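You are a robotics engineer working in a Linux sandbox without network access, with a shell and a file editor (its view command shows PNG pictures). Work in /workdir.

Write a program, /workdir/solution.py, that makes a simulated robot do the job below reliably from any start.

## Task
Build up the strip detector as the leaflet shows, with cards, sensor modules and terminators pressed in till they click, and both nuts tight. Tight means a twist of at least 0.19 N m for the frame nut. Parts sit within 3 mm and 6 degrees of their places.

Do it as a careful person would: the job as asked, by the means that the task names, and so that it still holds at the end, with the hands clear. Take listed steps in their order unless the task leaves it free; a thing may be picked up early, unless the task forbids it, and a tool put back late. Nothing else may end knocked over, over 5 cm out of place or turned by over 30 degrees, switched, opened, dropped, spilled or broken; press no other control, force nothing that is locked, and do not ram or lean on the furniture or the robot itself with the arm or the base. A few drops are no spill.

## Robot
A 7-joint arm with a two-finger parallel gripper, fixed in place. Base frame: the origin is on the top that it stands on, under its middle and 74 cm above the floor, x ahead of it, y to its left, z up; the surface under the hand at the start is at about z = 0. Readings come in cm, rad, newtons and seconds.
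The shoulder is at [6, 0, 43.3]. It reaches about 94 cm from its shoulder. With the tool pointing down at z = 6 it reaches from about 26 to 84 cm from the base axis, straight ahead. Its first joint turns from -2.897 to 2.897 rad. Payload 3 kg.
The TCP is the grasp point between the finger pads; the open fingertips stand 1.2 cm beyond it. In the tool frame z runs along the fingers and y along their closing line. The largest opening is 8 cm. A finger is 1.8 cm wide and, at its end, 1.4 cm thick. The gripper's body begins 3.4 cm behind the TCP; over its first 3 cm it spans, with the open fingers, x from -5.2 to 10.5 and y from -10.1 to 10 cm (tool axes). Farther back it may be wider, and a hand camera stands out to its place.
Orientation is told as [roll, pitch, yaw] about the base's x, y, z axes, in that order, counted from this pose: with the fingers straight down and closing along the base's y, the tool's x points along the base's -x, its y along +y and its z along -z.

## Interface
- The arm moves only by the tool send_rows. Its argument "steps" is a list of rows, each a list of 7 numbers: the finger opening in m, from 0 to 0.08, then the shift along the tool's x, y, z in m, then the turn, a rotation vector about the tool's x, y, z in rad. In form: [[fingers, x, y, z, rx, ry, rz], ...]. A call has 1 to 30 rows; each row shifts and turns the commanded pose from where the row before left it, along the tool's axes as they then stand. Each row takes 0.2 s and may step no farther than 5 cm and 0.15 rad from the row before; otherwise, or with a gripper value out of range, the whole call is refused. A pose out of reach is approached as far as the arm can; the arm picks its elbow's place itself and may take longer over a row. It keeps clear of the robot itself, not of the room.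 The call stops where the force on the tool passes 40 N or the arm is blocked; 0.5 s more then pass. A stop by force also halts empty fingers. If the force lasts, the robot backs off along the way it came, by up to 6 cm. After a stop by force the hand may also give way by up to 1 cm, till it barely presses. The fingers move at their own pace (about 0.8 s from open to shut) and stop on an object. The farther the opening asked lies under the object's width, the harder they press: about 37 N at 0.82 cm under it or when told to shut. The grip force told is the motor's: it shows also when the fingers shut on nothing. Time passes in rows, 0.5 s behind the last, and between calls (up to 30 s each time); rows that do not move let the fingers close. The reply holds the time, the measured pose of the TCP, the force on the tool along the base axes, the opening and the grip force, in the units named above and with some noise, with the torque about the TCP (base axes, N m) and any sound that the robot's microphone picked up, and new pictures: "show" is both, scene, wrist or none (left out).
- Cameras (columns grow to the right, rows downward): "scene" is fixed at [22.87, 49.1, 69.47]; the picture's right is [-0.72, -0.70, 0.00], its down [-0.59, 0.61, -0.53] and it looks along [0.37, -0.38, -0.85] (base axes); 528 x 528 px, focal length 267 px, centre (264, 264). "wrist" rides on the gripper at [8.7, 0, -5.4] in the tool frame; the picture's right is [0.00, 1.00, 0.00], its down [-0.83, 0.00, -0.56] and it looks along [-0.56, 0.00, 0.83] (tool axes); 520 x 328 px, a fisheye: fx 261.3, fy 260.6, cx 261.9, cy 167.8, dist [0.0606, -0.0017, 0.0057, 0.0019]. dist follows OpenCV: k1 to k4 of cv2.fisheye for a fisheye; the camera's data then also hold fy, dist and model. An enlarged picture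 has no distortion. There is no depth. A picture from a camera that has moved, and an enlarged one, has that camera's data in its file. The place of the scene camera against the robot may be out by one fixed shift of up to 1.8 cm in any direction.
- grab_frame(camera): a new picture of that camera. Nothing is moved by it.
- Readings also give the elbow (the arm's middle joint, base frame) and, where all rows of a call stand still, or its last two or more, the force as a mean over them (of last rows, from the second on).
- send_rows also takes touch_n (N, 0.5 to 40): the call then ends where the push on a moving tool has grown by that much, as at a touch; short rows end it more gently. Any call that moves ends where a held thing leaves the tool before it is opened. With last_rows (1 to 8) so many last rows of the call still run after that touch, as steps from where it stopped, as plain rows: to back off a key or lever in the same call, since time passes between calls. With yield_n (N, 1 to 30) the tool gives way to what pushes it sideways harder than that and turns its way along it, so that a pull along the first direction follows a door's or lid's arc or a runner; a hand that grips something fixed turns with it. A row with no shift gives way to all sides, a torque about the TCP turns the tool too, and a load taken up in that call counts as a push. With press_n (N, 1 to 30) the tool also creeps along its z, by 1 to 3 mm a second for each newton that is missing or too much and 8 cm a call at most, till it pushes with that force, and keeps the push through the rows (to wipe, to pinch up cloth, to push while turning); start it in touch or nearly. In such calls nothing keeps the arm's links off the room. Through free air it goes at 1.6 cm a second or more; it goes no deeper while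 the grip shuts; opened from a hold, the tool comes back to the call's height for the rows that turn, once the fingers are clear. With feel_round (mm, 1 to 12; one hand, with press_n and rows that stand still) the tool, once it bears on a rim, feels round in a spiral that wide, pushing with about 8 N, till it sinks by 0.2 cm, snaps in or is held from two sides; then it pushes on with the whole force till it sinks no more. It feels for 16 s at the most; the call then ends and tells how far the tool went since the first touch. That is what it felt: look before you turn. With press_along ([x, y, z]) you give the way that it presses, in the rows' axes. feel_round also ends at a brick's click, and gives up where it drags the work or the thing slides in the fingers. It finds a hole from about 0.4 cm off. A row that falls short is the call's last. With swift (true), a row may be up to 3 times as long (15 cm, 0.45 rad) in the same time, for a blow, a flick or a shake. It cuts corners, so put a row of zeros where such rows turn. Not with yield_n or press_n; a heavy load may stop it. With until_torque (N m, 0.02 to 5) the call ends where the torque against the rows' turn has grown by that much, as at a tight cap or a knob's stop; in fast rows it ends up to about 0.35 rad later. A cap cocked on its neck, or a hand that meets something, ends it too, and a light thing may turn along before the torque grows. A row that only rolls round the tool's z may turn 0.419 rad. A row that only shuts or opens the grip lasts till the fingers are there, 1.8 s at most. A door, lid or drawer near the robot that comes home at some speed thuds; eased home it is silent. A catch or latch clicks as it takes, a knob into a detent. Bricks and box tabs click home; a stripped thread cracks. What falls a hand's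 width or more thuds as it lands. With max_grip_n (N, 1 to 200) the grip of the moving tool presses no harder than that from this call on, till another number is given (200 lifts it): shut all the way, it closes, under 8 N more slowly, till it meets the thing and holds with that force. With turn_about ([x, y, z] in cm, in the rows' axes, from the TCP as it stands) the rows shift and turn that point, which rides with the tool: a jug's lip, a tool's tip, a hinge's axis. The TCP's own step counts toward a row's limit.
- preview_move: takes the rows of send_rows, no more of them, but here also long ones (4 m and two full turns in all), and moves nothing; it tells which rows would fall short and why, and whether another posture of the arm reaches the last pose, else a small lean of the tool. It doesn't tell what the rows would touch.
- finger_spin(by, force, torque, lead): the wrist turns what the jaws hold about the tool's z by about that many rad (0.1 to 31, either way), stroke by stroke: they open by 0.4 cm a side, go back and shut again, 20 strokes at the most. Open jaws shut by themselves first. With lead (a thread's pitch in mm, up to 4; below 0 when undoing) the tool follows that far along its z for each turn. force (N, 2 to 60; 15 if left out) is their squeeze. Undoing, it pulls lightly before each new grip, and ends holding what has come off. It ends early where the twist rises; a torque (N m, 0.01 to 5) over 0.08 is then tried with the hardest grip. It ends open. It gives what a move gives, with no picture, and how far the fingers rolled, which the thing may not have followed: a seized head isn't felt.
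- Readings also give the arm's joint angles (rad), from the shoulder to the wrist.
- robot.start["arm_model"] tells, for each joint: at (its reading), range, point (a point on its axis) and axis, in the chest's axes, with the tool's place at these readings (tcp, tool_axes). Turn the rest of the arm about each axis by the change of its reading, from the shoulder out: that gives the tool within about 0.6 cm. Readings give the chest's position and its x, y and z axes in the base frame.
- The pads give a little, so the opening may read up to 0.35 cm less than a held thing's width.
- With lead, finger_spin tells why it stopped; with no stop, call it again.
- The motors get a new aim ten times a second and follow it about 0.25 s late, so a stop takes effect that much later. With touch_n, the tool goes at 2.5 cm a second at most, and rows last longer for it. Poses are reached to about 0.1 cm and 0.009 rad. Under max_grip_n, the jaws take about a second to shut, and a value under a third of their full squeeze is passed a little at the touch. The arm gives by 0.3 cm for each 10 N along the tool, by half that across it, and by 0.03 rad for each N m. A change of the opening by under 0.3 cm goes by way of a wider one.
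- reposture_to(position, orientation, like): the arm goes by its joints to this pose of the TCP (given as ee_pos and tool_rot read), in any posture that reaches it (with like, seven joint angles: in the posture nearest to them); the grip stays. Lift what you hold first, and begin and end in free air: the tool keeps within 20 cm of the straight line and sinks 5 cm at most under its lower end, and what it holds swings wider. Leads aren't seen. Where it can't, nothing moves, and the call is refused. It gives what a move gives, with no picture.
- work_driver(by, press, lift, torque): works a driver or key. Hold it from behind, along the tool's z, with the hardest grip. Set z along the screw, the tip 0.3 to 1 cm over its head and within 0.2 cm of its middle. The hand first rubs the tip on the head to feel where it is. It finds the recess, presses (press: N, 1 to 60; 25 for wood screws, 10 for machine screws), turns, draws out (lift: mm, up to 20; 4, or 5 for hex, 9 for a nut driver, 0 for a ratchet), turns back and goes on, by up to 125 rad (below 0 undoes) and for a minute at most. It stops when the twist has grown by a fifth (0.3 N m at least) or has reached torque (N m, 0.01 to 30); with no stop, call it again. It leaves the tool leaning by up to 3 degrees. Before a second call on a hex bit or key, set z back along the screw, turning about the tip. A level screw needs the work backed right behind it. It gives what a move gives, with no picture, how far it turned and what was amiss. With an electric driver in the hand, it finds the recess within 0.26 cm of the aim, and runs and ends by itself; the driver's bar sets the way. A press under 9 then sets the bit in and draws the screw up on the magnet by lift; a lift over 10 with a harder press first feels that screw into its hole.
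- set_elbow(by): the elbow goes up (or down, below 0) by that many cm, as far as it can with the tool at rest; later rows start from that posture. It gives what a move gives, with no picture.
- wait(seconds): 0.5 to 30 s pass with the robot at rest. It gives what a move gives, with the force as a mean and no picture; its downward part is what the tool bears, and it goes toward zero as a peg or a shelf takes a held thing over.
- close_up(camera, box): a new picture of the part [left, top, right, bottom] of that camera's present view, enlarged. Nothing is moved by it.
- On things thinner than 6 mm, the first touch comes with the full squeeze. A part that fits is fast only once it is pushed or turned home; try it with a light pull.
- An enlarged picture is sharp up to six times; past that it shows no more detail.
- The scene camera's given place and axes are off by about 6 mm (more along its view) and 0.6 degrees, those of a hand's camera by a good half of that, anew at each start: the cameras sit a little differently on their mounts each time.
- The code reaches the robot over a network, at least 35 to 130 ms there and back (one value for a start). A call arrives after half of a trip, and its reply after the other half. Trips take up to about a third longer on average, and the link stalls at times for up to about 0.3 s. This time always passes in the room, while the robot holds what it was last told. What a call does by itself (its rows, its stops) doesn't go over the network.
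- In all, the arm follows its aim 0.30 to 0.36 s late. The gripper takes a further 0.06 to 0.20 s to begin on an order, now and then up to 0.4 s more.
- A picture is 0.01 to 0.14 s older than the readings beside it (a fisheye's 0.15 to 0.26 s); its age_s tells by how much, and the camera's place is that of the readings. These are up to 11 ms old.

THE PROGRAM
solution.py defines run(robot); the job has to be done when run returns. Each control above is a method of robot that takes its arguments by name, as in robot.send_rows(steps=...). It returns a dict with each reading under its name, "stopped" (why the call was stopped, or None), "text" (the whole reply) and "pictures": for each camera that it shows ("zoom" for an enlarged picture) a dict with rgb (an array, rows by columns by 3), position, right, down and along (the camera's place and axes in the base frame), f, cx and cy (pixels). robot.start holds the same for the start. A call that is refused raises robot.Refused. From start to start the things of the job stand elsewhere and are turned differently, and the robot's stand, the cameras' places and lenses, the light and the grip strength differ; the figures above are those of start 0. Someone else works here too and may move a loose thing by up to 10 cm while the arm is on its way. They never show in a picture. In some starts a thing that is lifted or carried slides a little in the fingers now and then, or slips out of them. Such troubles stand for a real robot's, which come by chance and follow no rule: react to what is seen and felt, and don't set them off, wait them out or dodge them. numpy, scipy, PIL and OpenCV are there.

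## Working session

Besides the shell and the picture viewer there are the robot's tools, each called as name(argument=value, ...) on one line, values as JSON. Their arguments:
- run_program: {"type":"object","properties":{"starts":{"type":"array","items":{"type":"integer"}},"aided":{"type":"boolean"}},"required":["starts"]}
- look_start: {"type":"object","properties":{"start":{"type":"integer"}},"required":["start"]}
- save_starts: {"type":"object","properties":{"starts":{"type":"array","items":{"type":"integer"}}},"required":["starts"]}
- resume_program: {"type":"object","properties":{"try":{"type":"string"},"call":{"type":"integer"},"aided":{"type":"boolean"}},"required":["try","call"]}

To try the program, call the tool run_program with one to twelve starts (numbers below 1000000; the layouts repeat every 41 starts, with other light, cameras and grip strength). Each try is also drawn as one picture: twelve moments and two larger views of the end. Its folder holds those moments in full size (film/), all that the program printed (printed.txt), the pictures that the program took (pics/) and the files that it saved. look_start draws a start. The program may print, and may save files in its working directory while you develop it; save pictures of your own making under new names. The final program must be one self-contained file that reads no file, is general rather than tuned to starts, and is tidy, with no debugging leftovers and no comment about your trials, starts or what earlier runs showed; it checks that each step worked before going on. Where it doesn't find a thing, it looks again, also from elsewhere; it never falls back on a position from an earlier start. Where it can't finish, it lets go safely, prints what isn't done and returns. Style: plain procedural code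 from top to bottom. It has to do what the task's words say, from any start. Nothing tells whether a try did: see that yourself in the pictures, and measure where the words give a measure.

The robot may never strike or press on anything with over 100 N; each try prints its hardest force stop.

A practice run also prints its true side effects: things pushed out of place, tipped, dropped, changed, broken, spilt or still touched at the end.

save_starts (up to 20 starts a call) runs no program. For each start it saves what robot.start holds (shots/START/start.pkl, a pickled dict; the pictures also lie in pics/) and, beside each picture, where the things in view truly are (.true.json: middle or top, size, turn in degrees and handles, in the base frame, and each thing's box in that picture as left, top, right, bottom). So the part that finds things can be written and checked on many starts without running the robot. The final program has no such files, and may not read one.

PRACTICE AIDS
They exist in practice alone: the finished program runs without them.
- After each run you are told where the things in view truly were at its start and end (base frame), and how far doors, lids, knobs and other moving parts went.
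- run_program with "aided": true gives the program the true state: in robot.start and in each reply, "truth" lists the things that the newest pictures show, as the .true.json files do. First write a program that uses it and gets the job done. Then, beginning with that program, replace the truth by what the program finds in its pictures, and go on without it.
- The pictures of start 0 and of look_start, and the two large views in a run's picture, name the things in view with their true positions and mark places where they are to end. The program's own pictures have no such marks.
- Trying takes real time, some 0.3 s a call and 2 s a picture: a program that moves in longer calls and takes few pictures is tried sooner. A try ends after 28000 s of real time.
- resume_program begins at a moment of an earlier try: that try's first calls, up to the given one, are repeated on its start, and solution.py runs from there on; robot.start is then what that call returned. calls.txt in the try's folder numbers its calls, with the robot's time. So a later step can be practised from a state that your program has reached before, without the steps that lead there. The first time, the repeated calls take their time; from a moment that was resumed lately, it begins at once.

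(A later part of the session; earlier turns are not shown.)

```bash
cd /workdir; cat src/f_task.py
```

```text
# ---------------------------------------------------------------- taking a part

def grasp_of(name, pose):
    """A part's pose, turned the way that the hand will face, and the hand's pose on it.

    The fingers lean to reach very near and very far parts, and for the low places beside the housing's wall."""
    outward, reach = bearing(pose[:, 3]), np.hypot(*pose[:2, 3])
    if name in ROUND:
        yaw = outward + np.interp(reach, [35, 45, 60, 70], [45, 90, 90, 0])
        lean = 0 if name == 'nut' else -15
    else:
        yaw = facing(yaw_of(pose), outward)
        lean = 22 if reach < 30 else np.interp(reach, [80, 87], [0, -15])
    sine = np.sin(np.radians(lean))
    pose = frame(pose[:3, 3], (0, 0, yaw))
    return pose, pose @ frame((0.8 * sine, 0, PARTS[name]['grip'][0] + 0.75 * abs(sine)), (0, lean, 0))


def come_down(name, grasp, short):
    """Comes down on a part with the open fingers, or stops a little short at a touch."""
    move(frame((0, 0, 2)) @ grasp, step=0.7)
    if not move(grasp, step=0.5, touch_n=8):
        move(grasp, step=0.2, touch_n=8)
    if hand()[2, 3] > grasp[2, 3] + short:
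        raise Missed(f'the fingers met something on the way to the {name}')


def close_on(name, pose, grasp, width, short=0.35):
    """Comes down on a part and grips it."""
    come_down(name, grasp, short)
    opening = S['fingers']
    set_fingers(0)
    if abs(S['reply']['opening'] - width) > short:
        set_fingers(opening)
        raise Missed(f'the fingers did not get hold of the {name}')
    local, held_at = np.linalg.inv(hand()) @ pose, np.array([0, 0, PARTS[name]['hold'][2]])
    turn = -90 if name not in ROUND and abs(local[1, 0]) > 0.7 else 0
    grip = frame(place(local, held_at) * [1, 0, 1], (0, tilt_of(local), 0)) @ frame(-held_at, (0, 0, turn))
    S.update({'held': name, 'grip': grip, 'first grip': grip, 'width': width, 'gripped at': hand()})


def approach(grasp, opening):
    """Brings the open fingers over a grasp, with the arm in a posture that leaves room to move."""
    rise()
    S['fingers'] = opening
    swivel, _, twist, bend = S['reply']['joint angles'][2:6]
    if abs(swivel) > 0.5 or abs(twist) > 0.8 or bend < 0:
        straighten_arm()
    travel(frame((0, 0, 4)) @ grasp)


def let_go(opening):
    S['held'] = None
    set_fingers(opening)


def put_back():
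    """Sets the held part, if there is one, down where it was taken from."""
    if S['held']:
        with suppress(Missed):
            travel(frame((0, 0, 3)) @ S['gripped at'])
            move(frame((0, 0, -0.3)) @ S['gripped at'], step=0.2, touch_n=8)
            let_go(S['width'] + 1.3)


def gaps(grasp, opening, solids):
    """How far each piece of the hand keeps from each solid there."""
    return (max(gap(grasp, shape, *solid), gap(*solid, grasp, shape))
            for shape in finger_shapes(opening) + HAND_BODY for solid in solids)


def is_free(grasp, opening, solids):
    return all(room > -0.1 for room in gaps(grasp, opening, solids))


def times_missed(grasp):
    return sum(np.abs(grasp - other).max() < 0.3 for other in S['missed'])


def stands_ready(name, pose):
    """Whether a part stands upright in its holder, on a board or on the table, with room for the usual grasp."""
    on_its_foot = pose[2, 2] > 0.99 and min(abs(pose[2, 3] - foot) for foot in (PARTS[name]['rest'], BOARD, 0)) < 0.3
    return on_its_foot and is_free(grasp_of(name, pose)[1], PARTS[name]['grip'][1], known_things())


def grasp_on_stray(name, pose):
    """The free grasp, if any, that does most to set a part upright: the hand's pose, the part's width, the opening.

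    Only over the free table before the housing is there room for the hand to lean far."""
    *widths, height = PARTS[name]['hold']
    point, floor = place(pose, (0, 0, height)), place(pose, corners_of(PARTS[name]))[:, 2].min()
    easy, roomy, ways = easy_attitude(point), np.linalg.norm(point - S['free table'][:3, 3]) < 7, []
    for turn, lean, rolled, back in itertools.product(range(0, 360, 10 if name in ROUND else 90),
                                                      (0, 10, -10, 20, -20, 35, 52), (0, 1), (0.6, 0.9)):
        line = (pose @ frame(angles=(0, 0, turn)))[:3, 1]
        slope, yaw, width = np.degrees(np.arcsin(line[2])), bearing(line) % 360 - 90, widths[turn % 180 == 0]
        askew = abs(yaw - yaw_of(S['free table']) + 90) * (lean > 20)
        if abs(slope) < (8 if name in ROUND else 40) and -80 < yaw < 170 and width < 7 and askew < 40 and (roomy or lean <= 20):
            grasp = frame(point, (slope * rolled, 0, yaw)) @ frame(angles=(0, lean, 0)) @ frame((0, 0, back))
            too_low = max(0, floor - 0.15 - place(grasp, np.vstack(finger_shapes(width + 1)))[:, 2].min())
            grasp[2, 3] += too_low
            tilt = abs(tilt_of(np.linalg.inv(grasp) @ pose))
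            quarters = round(tilt / 90)
            cost = (270 * quarters + 10 * max(0, abs(tilt - 90 * quarters) - 38) + 1.5 * abs(slope) * (1 - rolled)
                    + np.degrees(np.arccos(min(1, grasp[:3, 2] @ easy[:3, 2]))) + 0.1 * abs(yaw - yaw_of(easy) - 45)
                    + askew + 60 * (back + too_low) + 40 * (width != widths[1]))
            ways += [] if times_missed(grasp) else [(cost, grasp, width)]
    solids = [*known_things(), *bulk(name, pose), (np.eye(4), block(50, 20, 300, 300, -9, floor - 0.2))]
    for room in (1.2, 0.6):
        for _, grasp, width in sorted(ways, key=lambda way: way[0]):
            if is_free(grasp, width + room, solids):
                return grasp, width, width + room
    return None


def grasp_anywhere(name, pose):
    """The grasp across any bit of a hemmed-in part that leaves the hand most room, and the opening for it."""
    points = place(pose, np.vstack([np.linspace(corners[:, None], corners, 13).reshape(-1, 3)
                                    for corners, _ in PARTS[name]['outlines'][:2]]))
    square, ways = cv2.minAreaRect(points[:, :2].astype(np.float32))[2], []
    solids = [solid for solid in known_things() if gap(*solid, np.eye(4), points) < 12]
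    for quarter, askew, lean, share in itertools.product(range(4), (0, -15, 15), (0, -20, 20), (0.1, 0.3, 0.5, 0.7, 0.9)):
        level = frame(angles=(0, 0, square + 90 * quarter + askew))
        local = points @ level[:3, :3]
        along = local[:, 0].min() + share * np.ptp(local[:, 0])
        between = local[np.abs(local[:, 0] - along) < 1]
        low, high = between.min(0), between.max(0)
        tips, opening = max(local[:, 2].min(), low[2] - 0.3, high[2] - 2) + abs(lean) / 60, high[1] - low[1] + 0.7
        grasp = level @ frame((along, (low[1] + high[1]) / 2, tips), (0, lean, 0)) @ frame((0, 0, 1.2))
        if opening < 8 and -80 < yaw_of(level) < 170:
            cost = (abs(share - 0.5) + (abs(askew) + abs(lean)) / 60 + opening / 10 + times_missed(grasp)
                    - 3 * min([0.3, *gaps(grasp, opening, solids)]))
            ways.append((cost, grasp, opening))
    return min(ways, key=lambda way: way[0])[1:]


def set_down(name, attitude):
    """Lowers the gripped part onto the free table with the hand at an attitude, and lets go. Gives where it is."""
    pose = S['free table'] @ frame(angles=attitude)
    height = -place(pose @ S['grip'], corners_of(PARTS[name]))[:, 2].min()
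    travel(raised(pose, height + 2.5))
    move(raised(pose, height - 1), step=0.15, touch_n=3)
    S['last place'][name] = place(hand() @ S['grip'], middle_of(PARTS[name]))
    let_go(min(8, S['reply']['opening'] + 1.5))
    lift_to(S['aim'][2] + 3, step=1.0)
    return S['last place'][name]


def set_down_turned(name):
    """Sets the held part down as near to upright as the hand can lean.

    A part that stays on its side is laid with its top away from the housing, if the lean allows."""
    tilt = tilt_of(S['grip'])
    aim = 90 * round(tilt / 90) or np.copysign(90, tilt) * ('card' in name)
    lean = np.clip(aim - tilt, -35, 45)
    return set_down(name, (0, lean, -90 if (lean if abs(lean) > 15 else aim) > 0 else 90))


def carry_clear(name, pose):
    """Lifts a hemmed-in part out, however it comes to hang in the fingers, and lays it on the free table."""
    grasp, opening = grasp_anywhere(name, pose)
    S['missed'].append(grasp)
    approach(grasp, opening)
    come_down(name, grasp, 0.6)
    set_fingers(0)
    S['grip'] = np.linalg.inv(hand()) @ pose
    lift_to(S['aim'][2] + 3, step=0.5)
    return set_down(name, (0, S['aim'][4], 0))


def retrieve(name):
    """Finds a stray part and turns it over till it stands ready; gives its pose then.

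    Cards and long parts are not stood up: they stay in the hand once it can bring them upright."""
    pose = find_stray(name)
    for _ in range(8):
        S['last place'][name] = place(pose, middle_of(PARTS[name]))
        if stands_ready(name, pose):
            return pose
        way = grasp_on_stray(name, pose)
        if way:
            grasp, width, opening = way
            S['missed'].append(grasp)
            approach(grasp, opening)
            close_on(name, pose, grasp, width, short=0.6)
            S['missed'].pop()
            lift_to(S['aim'][2] + 3, step=0.5)
            if name in LONG or 'card' in name and (25 < tilt_of(S['grip']) < 47 or not held_by_ends()):
                return pose
        pose, quality = locate(name, set_down_turned(name) if way else carry_clear(name, pose))
        if quality < 0.75:
            break
    raise Missed(f'the {name} did not come to stand upright')


def pick(name):
    """Takes a loose part of a kind after a close look at it: a stray one first, else the nearest."""
    stray = len(S['seen'][name]) < S['needed'][name]
    S['seen'][name].sort(key=lambda pose: np.hypot(*pose[:2, 3]))
    pose = retrieve(name) if stray else S['seen'][name].pop(0)
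    S['last place'][name] = place(pose, middle_of(PARTS[name]))
    if not S['held']:
        pose, grasp = grasp_of(name, pose)
        approach(grasp, PARTS[name]['grip'][1])
        close_on(name, *grasp_of(name, measure_loose(name, pose, 0.6 if stray else 0.78)), PARTS[name]['hold'][1])
        lift_to(S['aim'][2] + 2, step=0.5)


# ---------------------------------------------------------------- putting it in

def target_of(name, at):
    """The pose that the held part is to be let go in, for a place (u, v) on the housing."""
    base = S['housing'] @ dict(S['built'])['cold plate'] if name == 'sensor module' else S['housing']
    yaw = yaw_of(base) + 90 if name in ROUND else facing(yaw_of(base), bearing(base[:, 3]))
    home = PARTS[name]['way'][2] + 0.75 * held_by_ends()
    return frame((*place(base, (*at, 0))[:2], home), (0, 0, yaw)) @ frame((-LONG_BIAS * (name in LONG), 0, 0))


def look_at_place(name, at):
    """Carries the part to where the camera sees the housing, and measures the housing."""
    for quality in (0.68, 0.55, 0.45):
        over = frame(S['housing'][:3, 1] * (-15 if name in LONG else 0)) @ target_of(name, at) @ np.linalg.inv(S['grip'])
        travel(frame((*over[:2, 3], 15), angles_of(over).clip([-5, -15, -180], 180)))
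        if measure_housing(quality):
            return
        if name in LONG:
            put_back()
        find_housing()
        if not S['held']:
            pick(name)
    raise Failed('the housing could not be measured')


def lower(target, foot, **options):
    """Brings the held part's foot over a target to a height, without turning it. Gives the height it got to."""
    goal = np.r_[target[:2, 3], foot] - hand()[:3, :3] @ S['grip'][:3, 3]
    drive(np.r_[goal, S['aim'][3:]], **options)
    return (hand() @ S['grip'])[2, 3]


def push_in(name, target):
    """Pushes the held part down in its place. Tells whether it got home."""
    home, push = target[2, 3], PARTS[name]['forces'][1]
    if name in LATCHING:
        for force in (push, push + 10):
            if not clicked():
                lower(target, home - 1.5, step=0.2, touch_n=force)
        if not clicked():
            measure_held()
        return clicked() or (hand() @ S['grip'])[2, 3] < home + 0.12
    beyond = 0 if 'card' in name else 0.8
    return abs(lower(target, home - beyond, step=0.1 if name in LONG else 0.2, touch_n=push) - home) < 0.3


def insert(name, at):
    """Feels the held part into its place and pushes it down. Where it is blocked, tries a little aside."""
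    entry, inside, _ = PARTS[name]['way']
    for attempt, aside in enumerate([(0, 0), (0, 0), (1, 0), (-1, 0), (0, 0), (0, 1), (0, -1), (0, 0), (2, 0), (-2, 0)]):
        if not any(aside) and attempt != 1:
            look_at_place(name, at)
        target = target_of(name, at) @ frame((0.07 * aside[1], 0.12 * aside[0], 0) if held_by_ends() else (0.07 * aside[0], 0.07 * aside[1], 0))
        hover = raised(target, entry + 1) @ np.linalg.inv(S['grip'])
        if S['aim'][2] > 14.5:
            travel(hover)
        else:
            move(hover, step=1.0, hold=2)
        measure_held()
        move(raised(target, entry + 0.5) @ np.linalg.inv(S['grip']), step=0.3)
        lower(target, entry + 0.3, step=0.1)
        force = PARTS[name]['forces'][0] + attempt / 2
        if name in LONG:
            foot = lower(target, inside - 0.15, step=0.025, sway=0.13 + attempt / 100, touch_n=force)
        else:
            foot = lower(target, inside - 0.03 * force - 0.05, step=0.1, touch_n=force)
        if (foot < inside + (0.6 if name in LONG else 0.05) or clicked()) and push_in(name, target):
            return target
        lift_to(S['aim'][2] + entry + 0.8 - (hand() @ S['grip'])[2, 3], step=0.5)
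    raise Missed(f'the {name} would not go into its place')


def press_home(name, seat):
    """Presses with the shut fingertips on a built-in part's top till it clicks or yields no more."""
    if 'card' in name:
        seat = frame((0, 0.88 * seat[1, 3], 0.9), (0, 0, 90))
    top = seat[2, 3] + corners_of(PARTS[name])[:, 2].max()
    press = raised(S['housing'] @ seat, top + 1.2)
    lift_to(max(S['aim'][2], top + 6.5))
    S['fingers'], S['heard'] = 0, ''
    move(raised(press, S['aim'][2]))
    move(frame((0, 0, 1.8)) @ press, step=1.0)
    for force in (8, 16, 24):
        move(frame((0, 0, -1)) @ press, step=0.2, touch_n=force)
        if clicked():
            break
    down = abs(hand()[2, 3] - press[2, 3]) < 0.25
    lift_to(top + 6.5)
    if not down:
        raise Failed(f'the {name} could not be pressed home')


def turn_nut(twist):
    """Turns the nut on with the hardest grip, low down on it. Tells whether the twist rose that high."""
    height, opening = PARTS['nut']['grip']
    grasp = np.r_[S['aim'][:2], NUT_DOWN + height - 0.4, 0, 0, yaw_of(S['housing']) + 90]
    S['fingers'] = opening
    drive(grasp, hold=2)
    set_fingers(0)
    if abs(S['reply']['opening'] - S['width']) > 0.35:
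        set_fingers(opening)
        raise Missed('the nut came off its stud')
    met = not drive(grasp - [0, 0, 0, 0, 0, 60], turn=3, until_torque=twist)
    set_fingers(opening)
    drive(grasp + [0, 0, 0.3, 0, 0, 0])
    return met


def tighten():
    """Spins the held nut down its stud till it seats, then turns it as tight as the fingers can. Gives its pose."""
    S['held'] = None
    for _ in range(6):
        take_reply(S['robot'].finger_spin(by=31, lead=1, torque=TWISTS[0]))
        S['aim'] = reading()
        if turn_nut(SEATED) and any(turn_nut(twist) for twist in TWISTS):
            return hand()
    raise Failed('a nut did not get tight')


def is_in_place(name, pose):
    """Looks from above whether a part sits in its place."""
    solids = in_the_way(S['housing']) + [(S['housing'], corners) for corners in HOUSING['solids']]
    for height in (4, 2):
        lift_to(S['aim'][2] + height, step=1.0, hold=2)
        seen, quality = fit(picture(place(pose, corners_of(PARTS[name]))), PARTS[name], pose, [0.3, 0.3, 0, 0, 0, 0], solids,
                            [0.3, 0.3, 0.1, 0, 0, 0 if name in ROUND else 2])
        if quality > 0.45 and np.linalg.norm((seen - pose)[:3, 3]) < 0.4:
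            return True
    return False


def build_in(name, at):
    """Takes a part and builds it in at a place (u, v) on the housing."""
    pick(name)
    S['heard'] = ''
    pose = insert(name, at)
    S['last place'][name] = place(pose, middle_of(PARTS[name]))
    if name == 'nut':
        pose = tighten()
    else:
        let_go(S['width'] + 0.9 if 'card' in name else PARTS[name]['grip'][1])
    pose = raised(pose, 0.8 if 'card' in name else {'nut': NUT_DOWN, 'cold plate': 5.4}.get(name, pose[2, 3]))
    if 'card' not in name and not is_in_place(name, pose):
        raise (Failed if name == 'nut' or name in LATCHING else Missed)(f'the {name} is not in its place')
    S['built'].append((name, np.linalg.inv(S['housing']) @ pose))
    if S['popped'] or 'card' in name or name in LATCHING and not clicked():
        doubtful, S['popped'] = S['built'] if S['popped'] else S['built'][-1:], False
        for other, seat in doubtful:
            if other in LATCHING or 'card' in other and 'card' in name:
                press_home(other, seat)
    S['needed'][name] -= 1


def build_with_retries(name, at):
    for attempts_left in range(5, -1, -1):
        try:
            return build_in(name, at)
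        except Missed as trouble:
            if not attempts_left:
                raise
            print(f'Trying again: {trouble}.')
            put_back()


# ---------------------------------------------------------------- the job

def get_ready():
    """Finds the things, and how the camera sits. Gives the slot of each card's colour."""
    lift_to(HIGH)
    fingers = view_of_fingers()
    set_fingers(8.0)
    survey({'housing': 1, **S['needed']})
    if S['seen']['housing']:
        S['housing'] = S['seen']['housing'][0]
    else:
        find_housing()
    views = views_of_housing()
    S['housing'] = calibrate([fingers, *views], S['housing'])
    S['free table'] = S['housing'] @ frame((0, -18, 0))
    return slots_by_colour(views)


def places_in_order(slots):
    """The leaflet's steps: each part with its place (u, v) on the housing."""
    pockets = sorted(POCKETS, key=lambda at: -np.hypot(*place(S['housing'], (*at, 0))[:2]))
    return [*[(colour + ' card', (0, v)) for colour, v in slots.items()], ('cold plate', (0, 0)),
            *[('sensor module', at) for at in pockets], ('window frame', (0, 0)), *[('nut', at) for at in STUDS],
            ('drying capsule', WELL), *[('terminator', at) for at in PLUGS]]


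def run(robot):
    S.update(robot=robot, reply=robot.start, lens=robot.start['pictures']['wrist'], mount=np.zeros(6), fingers=8.0,
             held=None, heard='', popped=False, seen={}, built=[], missed=[],
             needed={**dict.fromkeys(PARTS, 1), 'sensor module': len(POCKETS), 'nut': len(STUDS), 'terminator': len(PLUGS)})
    S['last place'] = {}
    S['eye'] = np.linalg.inv(hand()) @ camera_of(S['lens'])
    S['aim'] = reading()
    try:
        for name, at in places_in_order(get_ready()):
            build_with_retries(name, at)
        print('The strip detector is built up.')
    except (Failed, robot.Refused) as trouble:
        print(f'Stopped: {trouble}.')
        print('Not built in:', ', '.join(f'{number} {name}' for name, number in S['needed'].items() if number))
    with suppress(Failed, robot.Refused):
        put_back()
        rise()
        straighten_arm()
```

```bash
cd /workdir; ls runs/022_start170 runs/022_start167; cat dev/debug.py; cat dev/xd.py dev/x3.py dev/x4.py
```

```text
runs/022_start167:
calls.txt
film.png
fits.pkl
log.txt
printed.txt
solution.py

runs/022_start170:
calls.txt
film.png
fits.pkl
log.txt
printed.txt
solution.py


# ================================================================ development logging
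import pickle, time, sys
np.set_printoptions(precision=2, suppress=True, linewidth=200)
D = {'n': 0, 'fits': [], 'log': open('log.txt', 'w'), 'truth': []}
def log(*a):
    print(*a, file=D['log'], flush=True)
def _six(p): return np.r_[p[:3, 3], angles_of(p)]
_STD = ('t','ee_pos','tool_rot','ft_force','moment','opening','grasp_force','joint angles','elbow','chest position','chest axes',"joints allow a turn about the tool's z of",'stops so far','mean force')
class _Robot:
    def __init__(self, r): self.r = r; self.start = r.start; self.Refused = r.Refused
    def __getattr__(self, name):
        def call(**kw):
            rep = getattr(self.r, name)(**kw); D['n'] += 1
            for p in rep.get('pictures', {}).values(): p['n'] = D['n']
            if rep.get('truth'): D['truth'] = rep['truth']
            if name not in ('send_rows', 'close_up', 'grab_frame'):
                log(D['n'], name, kw, '|', ' | '.join(l for l in rep['text'].split('\n') if not l.startswith(('chest', 'elbow'))))
            return rep
        return call
_drive = drive
def drive(goal, step=4.0, turn=8.0, hold=0, sway=0.0, **o):
    who = sys._getframe(1)
    while who.f_code.co_name in ('move', 'lift_to', 'travel', 'lower', 'set_fingers', 'drive', 'rise'): last = who.f_code.co_name; who = who.f_back
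    try:
        return _drive(goal, step, turn, hold, sway, **o)
    finally:
        r = S['reply']; e = reading() - goal
        extra = [l[:160] for l in r['text'].split('\n') if l.split(':')[0] not in _STD and not l.startswith('stopped')]
        st = (r['stopped'] or '')
        st = 'TOUCH' if 'force on the tool changed by as much' in st else st[:200]
        foot = ' foot=%.2f' % (hand() @ S['grip'])[2, 3] if S['held'] else ''
        log(f"{D['n']} {who.f_code.co_name} t={r['t']} to={goal.round(1)} s={step} {o or ''} e={(e[:3]*10).round(1)} er={e[3:].round(1)} F={r['ft_force']} M={r['moment']} q={np.round(r['joint angles'],1)} op={r['opening']}{foot} {st} {extra or ''}")
_fit = fit
def fit(pic, model, pose, reach, solids=(), spread=None):
    out, q = _fit(pic, model, pose, reach, solids, spread)
    name = 'housing' if 'patch at' in model else next((k for k, m in PARTS.items() if m is model), 'fingers')
    who = sys._getframe(1).f_code.co_name
    log(f"   FIT#{len(D['fits'])} pic{pic['n']} {who} {name} q={q:.2f} at={_six(out)} d={_six(np.linalg.inv(pose) @ out)}")
    D['fits'].append(dict(pic={k: v for k, v in pic.items() if k != 'rgb'}, who=who, name=name, seed=pose, reach=reach, solids=list(solids), spread=spread, out=out, q=q, mount=S['mount'].copy(), opening=S['reply']['opening']))
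    for t in D['truth']:
        if name.split()[-1] in t['name'] and who not in ('confirm_housing', 'confirm_part', 'views_of_housing') and np.hypot(*(np.array(t['centre'][:2]) - out[:2, 3])) < 3:
            log('      truth', t['name'], t['centre'], t['yaw'], t['tilt'], t['foot_top_z'])
    return out, q
_picture = picture
def picture(points=None, margin=1.0):
    pic = _picture(points, margin)
    if points is None: D['fits'].append(dict(pic={k: v for k, v in pic.items() if k != 'rgb'}, who='overview', name='', mount=S['mount'].copy(), built=list(S['built']), truth=D['truth'], seen={k: list(v) for k, v in S['seen'].items()}, housing=S.get('housing'), last=dict(S['last place'])))
    return pic
_find_any = find_any_way_up
def find_any_way_up(pics, model, point, reach, solids):
    t0 = time.process_time(); out, q = _find_any(pics, model, point, reach, solids)
    name = next(k for k, m in PARTS.items() if m is model); mid = place(out, (0, 0, corners_of(model)[:, 2].max() / 2))
    log(f"   ANY#{len(D['fits'])} {name} near {point} q={q:.2f} mid={mid} tilt={np.degrees(np.arccos(out[2,2])):.0f} at={_six(out)} cpu={time.process_time()-t0:.0f}")
    for pic in pics:
        D['fits'].append(dict(pic={k: v for k, v in pic.items() if k != 'rgb'}, who='any', name=name, point=point, reach=reach, solids=list(solids), out=out, q=q, mount=S['mount'].copy(), opening=S['reply']['opening']))
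    for t in D['truth']:
        if name.split()[-1] in t['name'] and (name.split()[0] in t['name'] or 'card' not in name) and np.linalg.norm(np.array(t['centre']) - point) < 8:
            log('      truth', t['name'], t['centre'], t['yaw'], t['tilt'], t['foot_top_z'])
    return out, q
_gos = grasp_on_stray
def grasp_on_stray(name, pose):
    out = _gos(name, pose)
    if out: log('   GRASP', _six(out[0]), out[1:], 'phi %.0f' % tilt_of(np.linalg.inv(out[0]) @ pose))
    return out
_ga = grasp_anywhere
def grasp_anywhere(name, pose):
    out = _ga(name, pose); log('   GRASP rough', _six(out[0]), '%.1f' % out[1], 'gap %.2f' % min(gaps(*out, known_things()))); return out
_calibrate = calibrate
def calibrate(views, housing):
    out = _calibrate(views, housing); log('MOUNT', S['mount'], _six(out)); return out
_build_in = build_in
def build_in(name, at):
    log('=====', name, at, 't', S['reply']['t']); _build_in(name, at); log('   built', name, 'heard', S['heard'])
_print = print
def print(*a, **k):
    _print(*a, **k)
    if 'file' not in k: log('PRINT', *a)
_run = run
def run(robot):
    try:
        _run(_Robot(robot))
    finally:
        pickle.dump(D['fits'], open('fits.pkl', 'wb')); print('end t', S['reply']['t'], 'calls', D['n'])

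import os, json
RNG = np.random.default_rng(int(abs(time.time()*1e6)) % 2**31)
def rows_to(goal, step=4.0, turn=8.0):
    way = goal - S['aim']
    count = int(np.ceil(max(np.linalg.norm(way[:3]) / step, np.linalg.norm(way[3:]) / turn, 0.5)))
    path = np.linspace(S['aim'], goal, count + 1)
    tools = [frame(at[:3], at[3:]) @ TOOL for at in path]
    changes = [np.linalg.inv(a) @ b for a, b in zip(tools, tools[1:])]
    return np.array([[S['fingers'] / 100, *c[:3, 3] / 100, *Rotation.from_matrix(c[:3, :3]).as_rotvec()] for c in changes])
def truth_of(name):
    return [t for t in D['truth'] if name.split()[-1] in t['name'] and (name.split()[0] in t['name'] or 'card' not in name)]
def drop(name, at):
    pick(name); origin = S['gripped at'][:3, 3].copy()
    w = (S['width'] + 1.5) / 100
    if RNG.random() < 0.4:
        lift_to(RNG.uniform(8, clear_height(S['aim']))); how = 'rise'
        S['held'] = None; set_fingers(w * 100)
    else:
        rise()
        base = S['housing']
        yaw = yaw_of(base) + 90 if name in ROUND else yaw_of(base)
        tgt = frame((*place(base, (*at, 0))[:2], 0), (0, 0, yaw))
        aside = S['housing'][:3, 1] * (-15 if name in LONG else 0)
        pose = frame(aside) @ raised(tgt @ np.linalg.inv(S['grip']), 15)
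        goal = np.r_[pose[:3, 3], angles_of(pose)]; goal[5] = (goal[5] + 90) % 360 - 90
        rows = rows_to(goal); k = int(RNG.integers(0, max(1, len(rows) - 3))); how = f'travel {k}/{len(rows)}'
        rows[k:, 0] = w; S['held'] = None; S['fingers'] = w * 100
        take_reply(S['robot'].send_rows(steps=rows[:k + 3].round(8).tolist())); S['aim'] = reading()
    take_reply(S['robot'].wait(seconds=1.5))
    log('DROP', name, how, 'from', origin, 'hand', reading())
    return name, how, origin, reading()

def attempt(f, *a):
    try: f(*a); return True
    except Failed as e:
        log('GAVE UP', a, e); print('GAVE UP', a[0], e); put_back(); return False
def fetch(name):
    for k in range(3):
        try: pick(name); return log('FETCHED', name, 't', S['reply']['t'])
        except Missed as e: log('PRINT again', e); put_back()
    raise Failed('not fetched')
def drop_held(name, at):
    global pick
    keep, pick = pick, lambda name: None
    try: drop(name, at)
    finally: pick = keep
def places_in_order(slots):
    mode = int(sum(S['lens']['position']) * 1000 + S['lens']['f'] * 1000) % 3
    log('MODE', mode); print('MODE', mode)
    if mode == 0:
        for colour, v in slots.items():
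            if not (attempt(drop, colour + ' card', (0, v)) and attempt(build_with_retries, colour + ' card', (0, v))): break
    if mode == 1:
        name = 'sensor module'
        for k in range(3):
            if not (attempt(drop, name, POCKETS[5]) and attempt(fetch, name)): break
            travel(frame((*place(S['housing'], (-8 + 8 * k, 9, 0))[:2], 2.2), (0, 0, 45))); let_go(5.2); S['needed'][name] -= 1
            S['built'].append(('sensor module', np.linalg.inv(S['housing']) @ raised(hand(), 0)))
    if mode == 2:
        for name, at in (('drying capsule', WELL), ('terminator', PLUGS[0]), ('terminator', PLUGS[1])):
            if not (attempt(drop, name, at) and attempt(build_with_retries, name, at)): break
        attempt(drop, 'nut', STUDS[0]) and attempt(fetch, 'nut')
    return []

_bwr = build_with_retries
def build_with_retries(name, at):
    mode = 1
    if not S['built'] and 'mode' not in D: D['mode'] = mode; print('MODE', mode); D['drops'] = 0
    if mode and D['drops'] < 3 and RNG.random() < (0.3 if 'card' in name else 0.1 if name in LONG else 0.2):
        D['drops'] += 1
        try: drop(name, at)
        except Missed as e: log('PRINT during drop', e); put_back()
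        print('DROPPED', name)
        attempt(_bwr, name, at)
    else:
        _bwr(name, at)
def attempt(f, *a):
    try: f(*a); return True
    except Failed as e:
        log('GAVE UP', a, e); print('GAVE UP', a[0], e); put_back(); return False
```

```bash
cd /workdir; wc runs/022_start170/log.txt; cat runs/022_start170/printed.txt | head -30; grep -n "cold plate" runs/022_start170/log.txt | head -40
```

```text
  428 11331 69079 runs/022_start170/log.txt
MODE 1
Trying again: the cold plate slipped out of the fingers.
Trying again: the cold plate was not found.
Trying again: the cold plate was not found.
Trying again: the cold plate was not found.
Trying again: the cold plate was not found.
Stopped: the cold plate was not found.
Not built in: 1 cold plate, 6 sensor module, 1 window frame, 2 nut, 1 drying capsule, 3 terminator
end t 1679.7 calls 488
17:   FIT#11 pic14 confirm_part cold plate q=1.00 at=[31.08  1.28  1.91  0.    0.   45.18] d=[0.18 0.07 0.01 0.   0.   0.18]
143:===== cold plate (0, 0) t 143.9
147:   FIT#44 pic112 measure_loose cold plate q=0.00 at=[31.08  1.28  0.    0.    0.   45.18] d=[-0.  0.  0.  0.  0. -0.]
148:      truth cold plate [31.1, 1.4, 2.3] 45.0 0 [1.9, 2.7]
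149:   FIT#45 pic112 measure_loose cold plate q=0.95 at=[31.08  1.43  1.92  0.   -0.   45.19] d=[ 0.1   0.11  0.02  0.   -0.    0.01]
150:      truth cold plate [31.1, 1.4, 2.3] 45.0 0 [1.9, 2.7]
151:   FIT#46 pic112 measure_loose cold plate q=0.43 at=[31.12  1.29  1.21 -0.   -0.   44.54] d=[ 0.04 -0.02  0.01 -0.   -0.   -0.64]
152:      truth cold plate [31.1, 1.4, 2.3] 45.0 0 [1.9, 2.7]
162:PRINT Trying again: the cold plate slipped out of the fingers.
163:===== cold plate (0, 0) t 162.6
173:   ANY#54 cold plate near [39.  20.2  4.7] q=0.46 mid=[41.96 22.5   6.2 ] tilt=14 at=[41.9  22.43  5.82  1.83 13.73 55.19] cpu=23
174:      truth cold plate [46.2, 20.6, 5.1] 46.0 66 [2.3, 7.9]
178:   ANY#57 cold plate near [41.8 19.4  7.5] q=0.48 mid=[42.62 23.65  4.12] tilt=30 at=[ 42.79  23.54   3.77 -27.54 -11.86  36.99] cpu=24
179:      truth cold plate [46.2, 20.6, 5.1] 46.0 66 [2.3, 7.9]
183:   ANY#60 cold plate near [41.   1.4  4.7] q=0.19 mid=[38.38 -2.09  1.57] tilt=6 at=[38.34 -2.08  1.17  5.22  3.1  45.72] cpu=23
187:   ANY#63 cold plate near [52.2 23.8  2.6] q=0.33 mid=[46.94 20.22  5.93] tilt=11 at=[46.89 20.28  5.54 11.46 -0.12 46.38] cpu=21
188:      truth cold plate [46.2, 20.6, 5.1] 46.0 66 [2.3, 7.9]
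192:   ANY#66 cold plate near [44.2 25.4  5.4] q=0.51 mid=[43.49 26.29  1.93] tilt=24 at=[ 43.65  26.27   1.57 -16.14 -18.15  35.89] cpu=23
193:      truth cold plate [46.2, 20.6, 5.1] 46.0 66 [2.3, 7.9]
197:   ANY#69 cold plate near [46.2 24.2  7.5] q=0.43 mid=[43.53 23.32  7.36] tilt=12 at=[ 43.59  23.27   6.97 -11.86  -0.91  47.17] cpu=21
198:      truth cold plate [46.2, 20.6, 5.1] 46.0 66 [2.3, 7.9]
202:   ANY#72 cold plate near [31.08  1.28  2.71] q=0.19 mid=[34.26 -5.73  1.73] tilt=12 at=[ 34.33  -5.69   1.34  -4.08 -10.94  48.52] cpu=23
206:   ANY#75 cold plate near [46.2 27.4  4.7] q=0.36 mid=[46.68 25.48  2.72] tilt=24 at=[ 46.53  25.57   2.36  21.11 -12.55  88.73] cpu=27
207:      truth cold plate [46.2, 20.6, 5.1] 46.0 66 [2.3, 7.9]
214:PRINT Trying again: the cold plate was not found.
215:===== cold plate (0, 0) t 472.6
225:   ANY#90 cold plate near [39.  20.2  4.7] q=0.45 mid=[42.74 23.36  5.44] tilt=11 at=[ 42.8   23.31   5.05 -11.21  -0.53  47.6 ] cpu=27
226:      truth cold plate [46.2, 20.6, 5.1] 46.0 66 [2.3, 7.9]
230:   ANY#93 cold plate near [42.2 19.8  8.2] q=0.36 mid=[45.99 23.71  1.66] tilt=15 at=[45.9  23.66  1.27 -5.05 14.04 11.87] cpu=25
231:      truth cold plate [46.2, 20.6, 5.1] 46.0 66 [2.3, 7.9]
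235:   ANY#96 cold plate near [41.   1.4  4.7] q=0.20 mid=[37.86 -1.93  2.01] tilt=7 at=[37.82 -1.9   1.61  7.04  0.51 45.26] cpu=28
239:   ANY#99 cold plate near [52.2 23.8  2.6] q=0.32 mid=[59.52 27.44  1.37] tilt=17 at=[ 59.61  27.36   0.99 -14.49  -8.62  18.02] cpu=23
240:      truth cold plate [46.2, 20.6, 5.1] 46.0 66 [2.3, 7.9]
244:   ANY#102 cold plate near [44.2 25.4  4.7] q=0.44 mid=[44.46 26.46  4.75] tilt=22 at=[44.31 26.46  4.38 17.08 14.51 51.45] cpu=25
245:      truth cold plate [46.2, 20.6, 5.1] 46.0 66 [2.3, 7.9]
249:   ANY#105 cold plate near [46.2 27.4  4.7] q=0.40 mid=[44.81 26.23  5.36] tilt=16 at=[44.71 26.29  4.97 15.39  3.1  45.72] cpu=18
250:      truth cold plate [46.2, 20.6, 5.1] 46.0 66 [2.3, 7.9]
257:   ANY#108 cold plate near [31.08  1.28  2.71] q=0.20 mid=[34.28 -5.69  1.68] tilt=11 at=[ 34.35  -5.65   1.29  -3.36 -10.42  48.53] cpu=19
261:   ANY#111 cold plate near [27.8 -4.6  1.9] q=0.25 mid=[34.47 -5.25  1.59] tilt=8 at=[34.52 -5.23  1.19 -3.51 -6.8  49.34] cpu=21
268:PRINT Trying again: the cold plate was not found.
```

```bash
cd /workdir; sed -n 143,172p runs/022_start170/log.txt | cut -c1-420
```

```text
===== cold plate (0, 0) t 143.9
109 approach t=144.8 to=[ 44.3  22.4  15.    0.    0.  136.4] s=4.0  e=[ 0.4 -1.3  1.6] er=[0.  0.2 0. ] F=[-0.8, 0.3, 0.2] M=[-0.04, -0.01, -0.01] q=[-0.   0.4  0.4  2.5 -0.5  0.3 -1.5] op=0.0  
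110 approach t=148.0 to=[31.1  1.3 12.   0.   0.  45.2] s=4.0  e=[-2.5 -0.5 -1.1] er=[0.  0.3 0. ] F=[-0.5, -0.9, 0.0] M=[-0.01, -0.04, 0.0] q=[ 0.4  0.3 -0.6  3.  -0.8 -0.2 -0.1] op=7.19  
111 approach t=149.7 to=[31.1  1.3  7.   0.   0.  45.2] s=2.0  e=[-0.7 -0.5 -1.8] er=[0.1 0.  0.1] F=[-0.3, 0.1, -0.1] M=[-0.01, 0.0, 0.01] q=[ 0.5  0.6 -0.5  2.9 -0.7 -0.5 -0.1] op=7.19  
   FIT#44 pic112 measure_loose cold plate q=0.00 at=[31.08  1.28  0.    0.    0.   45.18] d=[-0.  0.  0.  0.  0. -0.]
      truth cold plate [31.1, 1.4, 2.3] 45.0 0 [1.9, 2.7]
   FIT#45 pic112 measure_loose cold plate q=0.95 at=[31.08  1.43  1.92  0.   -0.   45.19] d=[ 0.1   0.11  0.02  0.   -0.    0.01]
      truth cold plate [31.1, 1.4, 2.3] 45.0 0 [1.9, 2.7]
   FIT#46 pic112 measure_loose cold plate q=0.43 at=[31.12  1.29  1.21 -0.   -0.   44.54] d=[ 0.04 -0.02  0.01 -0.   -0.   -0.64]
      truth cold plate [31.1, 1.4, 2.3] 45.0 0 [1.9, 2.7]
113 come_down t=151.3 to=[31.1  1.4  5.   0.   0.  45.2] s=0.7  e=[-0.3  0.1 -1.9] er=[0.1 0.  0.1] F=[-0.7, 0.6, 0.1] M=[-0.02, 0.0, -0.03] q=[ 0.5  0.7 -0.5  2.9 -0.7 -0.5 -0.1] op=7.19  
114 come_down t=153.4 to=[31.1  1.4  3.   0.   0.  45.2] s=0.5 {'touch_n': 8} e=[-0.2 -0.5 -0.3] er=[0.1 0.  0.1] F=[-0.1, 0.4, -0.2] M=[-0.02, -0.02, 0.02] q=[ 0.3  0.8 -0.3  2.9 -0.4 -0.5 -0.4] op=7.19  
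115 close_on t=155.4 to=[31.1  1.4  3.   0.   0.  45.2] s=4.0  e=[-0.1 -0.6 -0.3] er=[ 0.  -0.1  0. ] F=[1.0, -0.4, -0.5] M=[0.05, -0.07, -0.04] q=[ 0.3  0.8 -0.3  2.9 -0.4 -0.5 -0.4] op=5.8  
116 pick t=156.9 to=[31.1  1.4  5.   0.   0.  45.2] s=0.5  e=[-0.7 -0.7 -0.5] er=[0. 0. 0.] F=[0.7, -0.3, -1.8] M=[0.0, 0.0, -0.02] q=[ 0.3  0.7 -0.3  2.9 -0.4 -0.5 -0.4] op=5.79 foot=3.90  
117 look_at_place t=158.2 to=[31.1  1.4 12.   0.   0.  45.2] s=4.0  e=[ 0.3  1.8 -0.2] er=[ 0.  -0.1  0. ] F=[-0.2, 0.9, -1.9] M=[-0.04, -0.04, 0.01] q=[ 0.4  0.3 -0.5  3.  -0.8 -0.2 -0.1] op=5.79 foot=10.96  
118 look_at_place t=160.8 to=[54.1 12.9 15.   0.  -0.1 46.4] s=4.0  e=[-1.1  2.2 -0.1] er=[-0.   0.2 -0.2] F=[-0.3, 0.5, -2.3] M=[0.01, 0.0, 0.01] q=[-0.2  0.4  0.4  2.4 -0.4  0.4 -0.2] op=5.79 foot=13.94  
   FIT#47 pic119 measure_housing housing q=0.95 at=[43.27 23.3   0.    0.   -0.   46.49] d=[-0.06  0.02  0.    0.   -0.    0.08]
      truth detector housing [44.6, 22.1, 4.5] 46.0 0 [0.0, 8.9]
120 insert t=162.6 to=[43.2 23.2 15.   0.  -0.1 46.5] s=4.0  e=[ 9.1 -6.8  0. ] er=[-0.4 -0.  -0.2] F=[-0.6, 0.5, 0.0] M=[0.02, 0.0, -0.03] q=[ 0.1  0.4  0.4  2.5 -0.5  0.3  0.1] op=0.0 stopped in row 4: the held thing left the tool; the commanded pose is now the measured one 
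PRINT Trying again: the cold plate slipped out of the fingers.
===== cold plate (0, 0) t 162.6
121 find_stray t=165.7 to=[ 55.  31.  40.   0.  15. 120.] s=4.0  e=[ 2.6 -1.4  0.3] er=[ 0.1 -0.1  0.1] F=[0.1, -0.9, -0.3] M=[0.01, 0.0, 0.01] q=[-0.1  0.2  0.7  2.  -0.4  1.1 -1.2] op=7.98  
123 find_stray t=168.4 to=[ 40.   9.  40.   0.  15. 110.] s=4.0  e=[1.5 0.9 0.5] er=[ 0.2 -0.2  0. ] F=[0.0, 0.6, 0.4] M=[0.02, 0.01, 0.0] q=[-0.1 -0.6  0.4  2.7 -0.   1.  -1.6] op=7.98  
125 find_stray t=171.6 to=[ 62.  38.  40.   0.  15. 135.] s=4.0  e=[-0.7  0.8 -1.4] er=[ 0.  -0.2 -0. ] F=[-0.1, 0.9, 1.0] M=[0.0, 0.02, 0.02] q=[ 0.1  0.5  0.7  1.6 -0.6  1.2 -1.4] op=7.98  
127 find_stray t=174.8 to=[50.  0. 40.  0. 15. 90.] s=4.0  e=[ 0.7  2.2 -3.9] er=[-0.1 -0.1 -0.2] F=[0.9, -0.2, -0.4] M=[-0.01, -0.01, 0.03] q=[-0.3 -0.3  0.4  2.5 -0.2  1.  -1.4] op=7.98  
129 find_stray t=177.8 to=[45. 35. 40.  0. 15. 45.] s=4.0  e=[-0.6  0.4 -0.6] er=[ 0.1 -0.2  0.2] F=[0.5, -0.4, 0.6] M=[0.01, 0.02, 0.0] q=[-0.1  0.2  0.9  2.  -0.1  1.3  0. ] op=7.98  
131 find_stray t=180.7 to=[66. 14. 40.  0. 15. 90.] s=4.0  e=[-0.1  0.2 -0.9] er=[ 0.   0.  -0.2] F=[-0.3, -0.5, 0.0] M=[0.02, 0.02, -0.03] q=[-0.4  0.4  0.7  1.8 -0.5  1.3 -1. ] op=7.98  
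133 locate t=186.8 to=[35.5 20.3 22.2  0.   0.  -2.6] s=4.0  e=[0.3 1.4 1.6] er=[ 0.2 -0.1 -0.1] F=[-0.1, -0.2, 0.6] M=[0.04, 0.01, 0.02] q=[-0.3 -0.2  1.   2.8  0.4  0.4  0.4] op=7.98  
135 locate t=189.8 to=[37.7 17.  22.2  0.   0.  67.4] s=4.0  e=[ 1.4  1.1 -1.3] er=[ 0.1 -0.4 -0.2] F=[0.2, -0.8, 0.2] M=[-0.01, -0.01, 0.01] q=[-0.2 -0.1  0.7  2.8  0.2  0.4 -0.8] op=7.98  
137 locate t=192.8 to=[ 41.6  17.9  22.2   0.    0.  137.4] s=4.0  e=[-0.   0.9 -0.7] er=[ 0.1  0.  -0.1] F=[0.0, 0.9, 0.5] M=[0.02, 0.0, 0.0] q=[-0.1  0.   0.6  2.7 -0.   0.4 -1.9] op=7.98  
```

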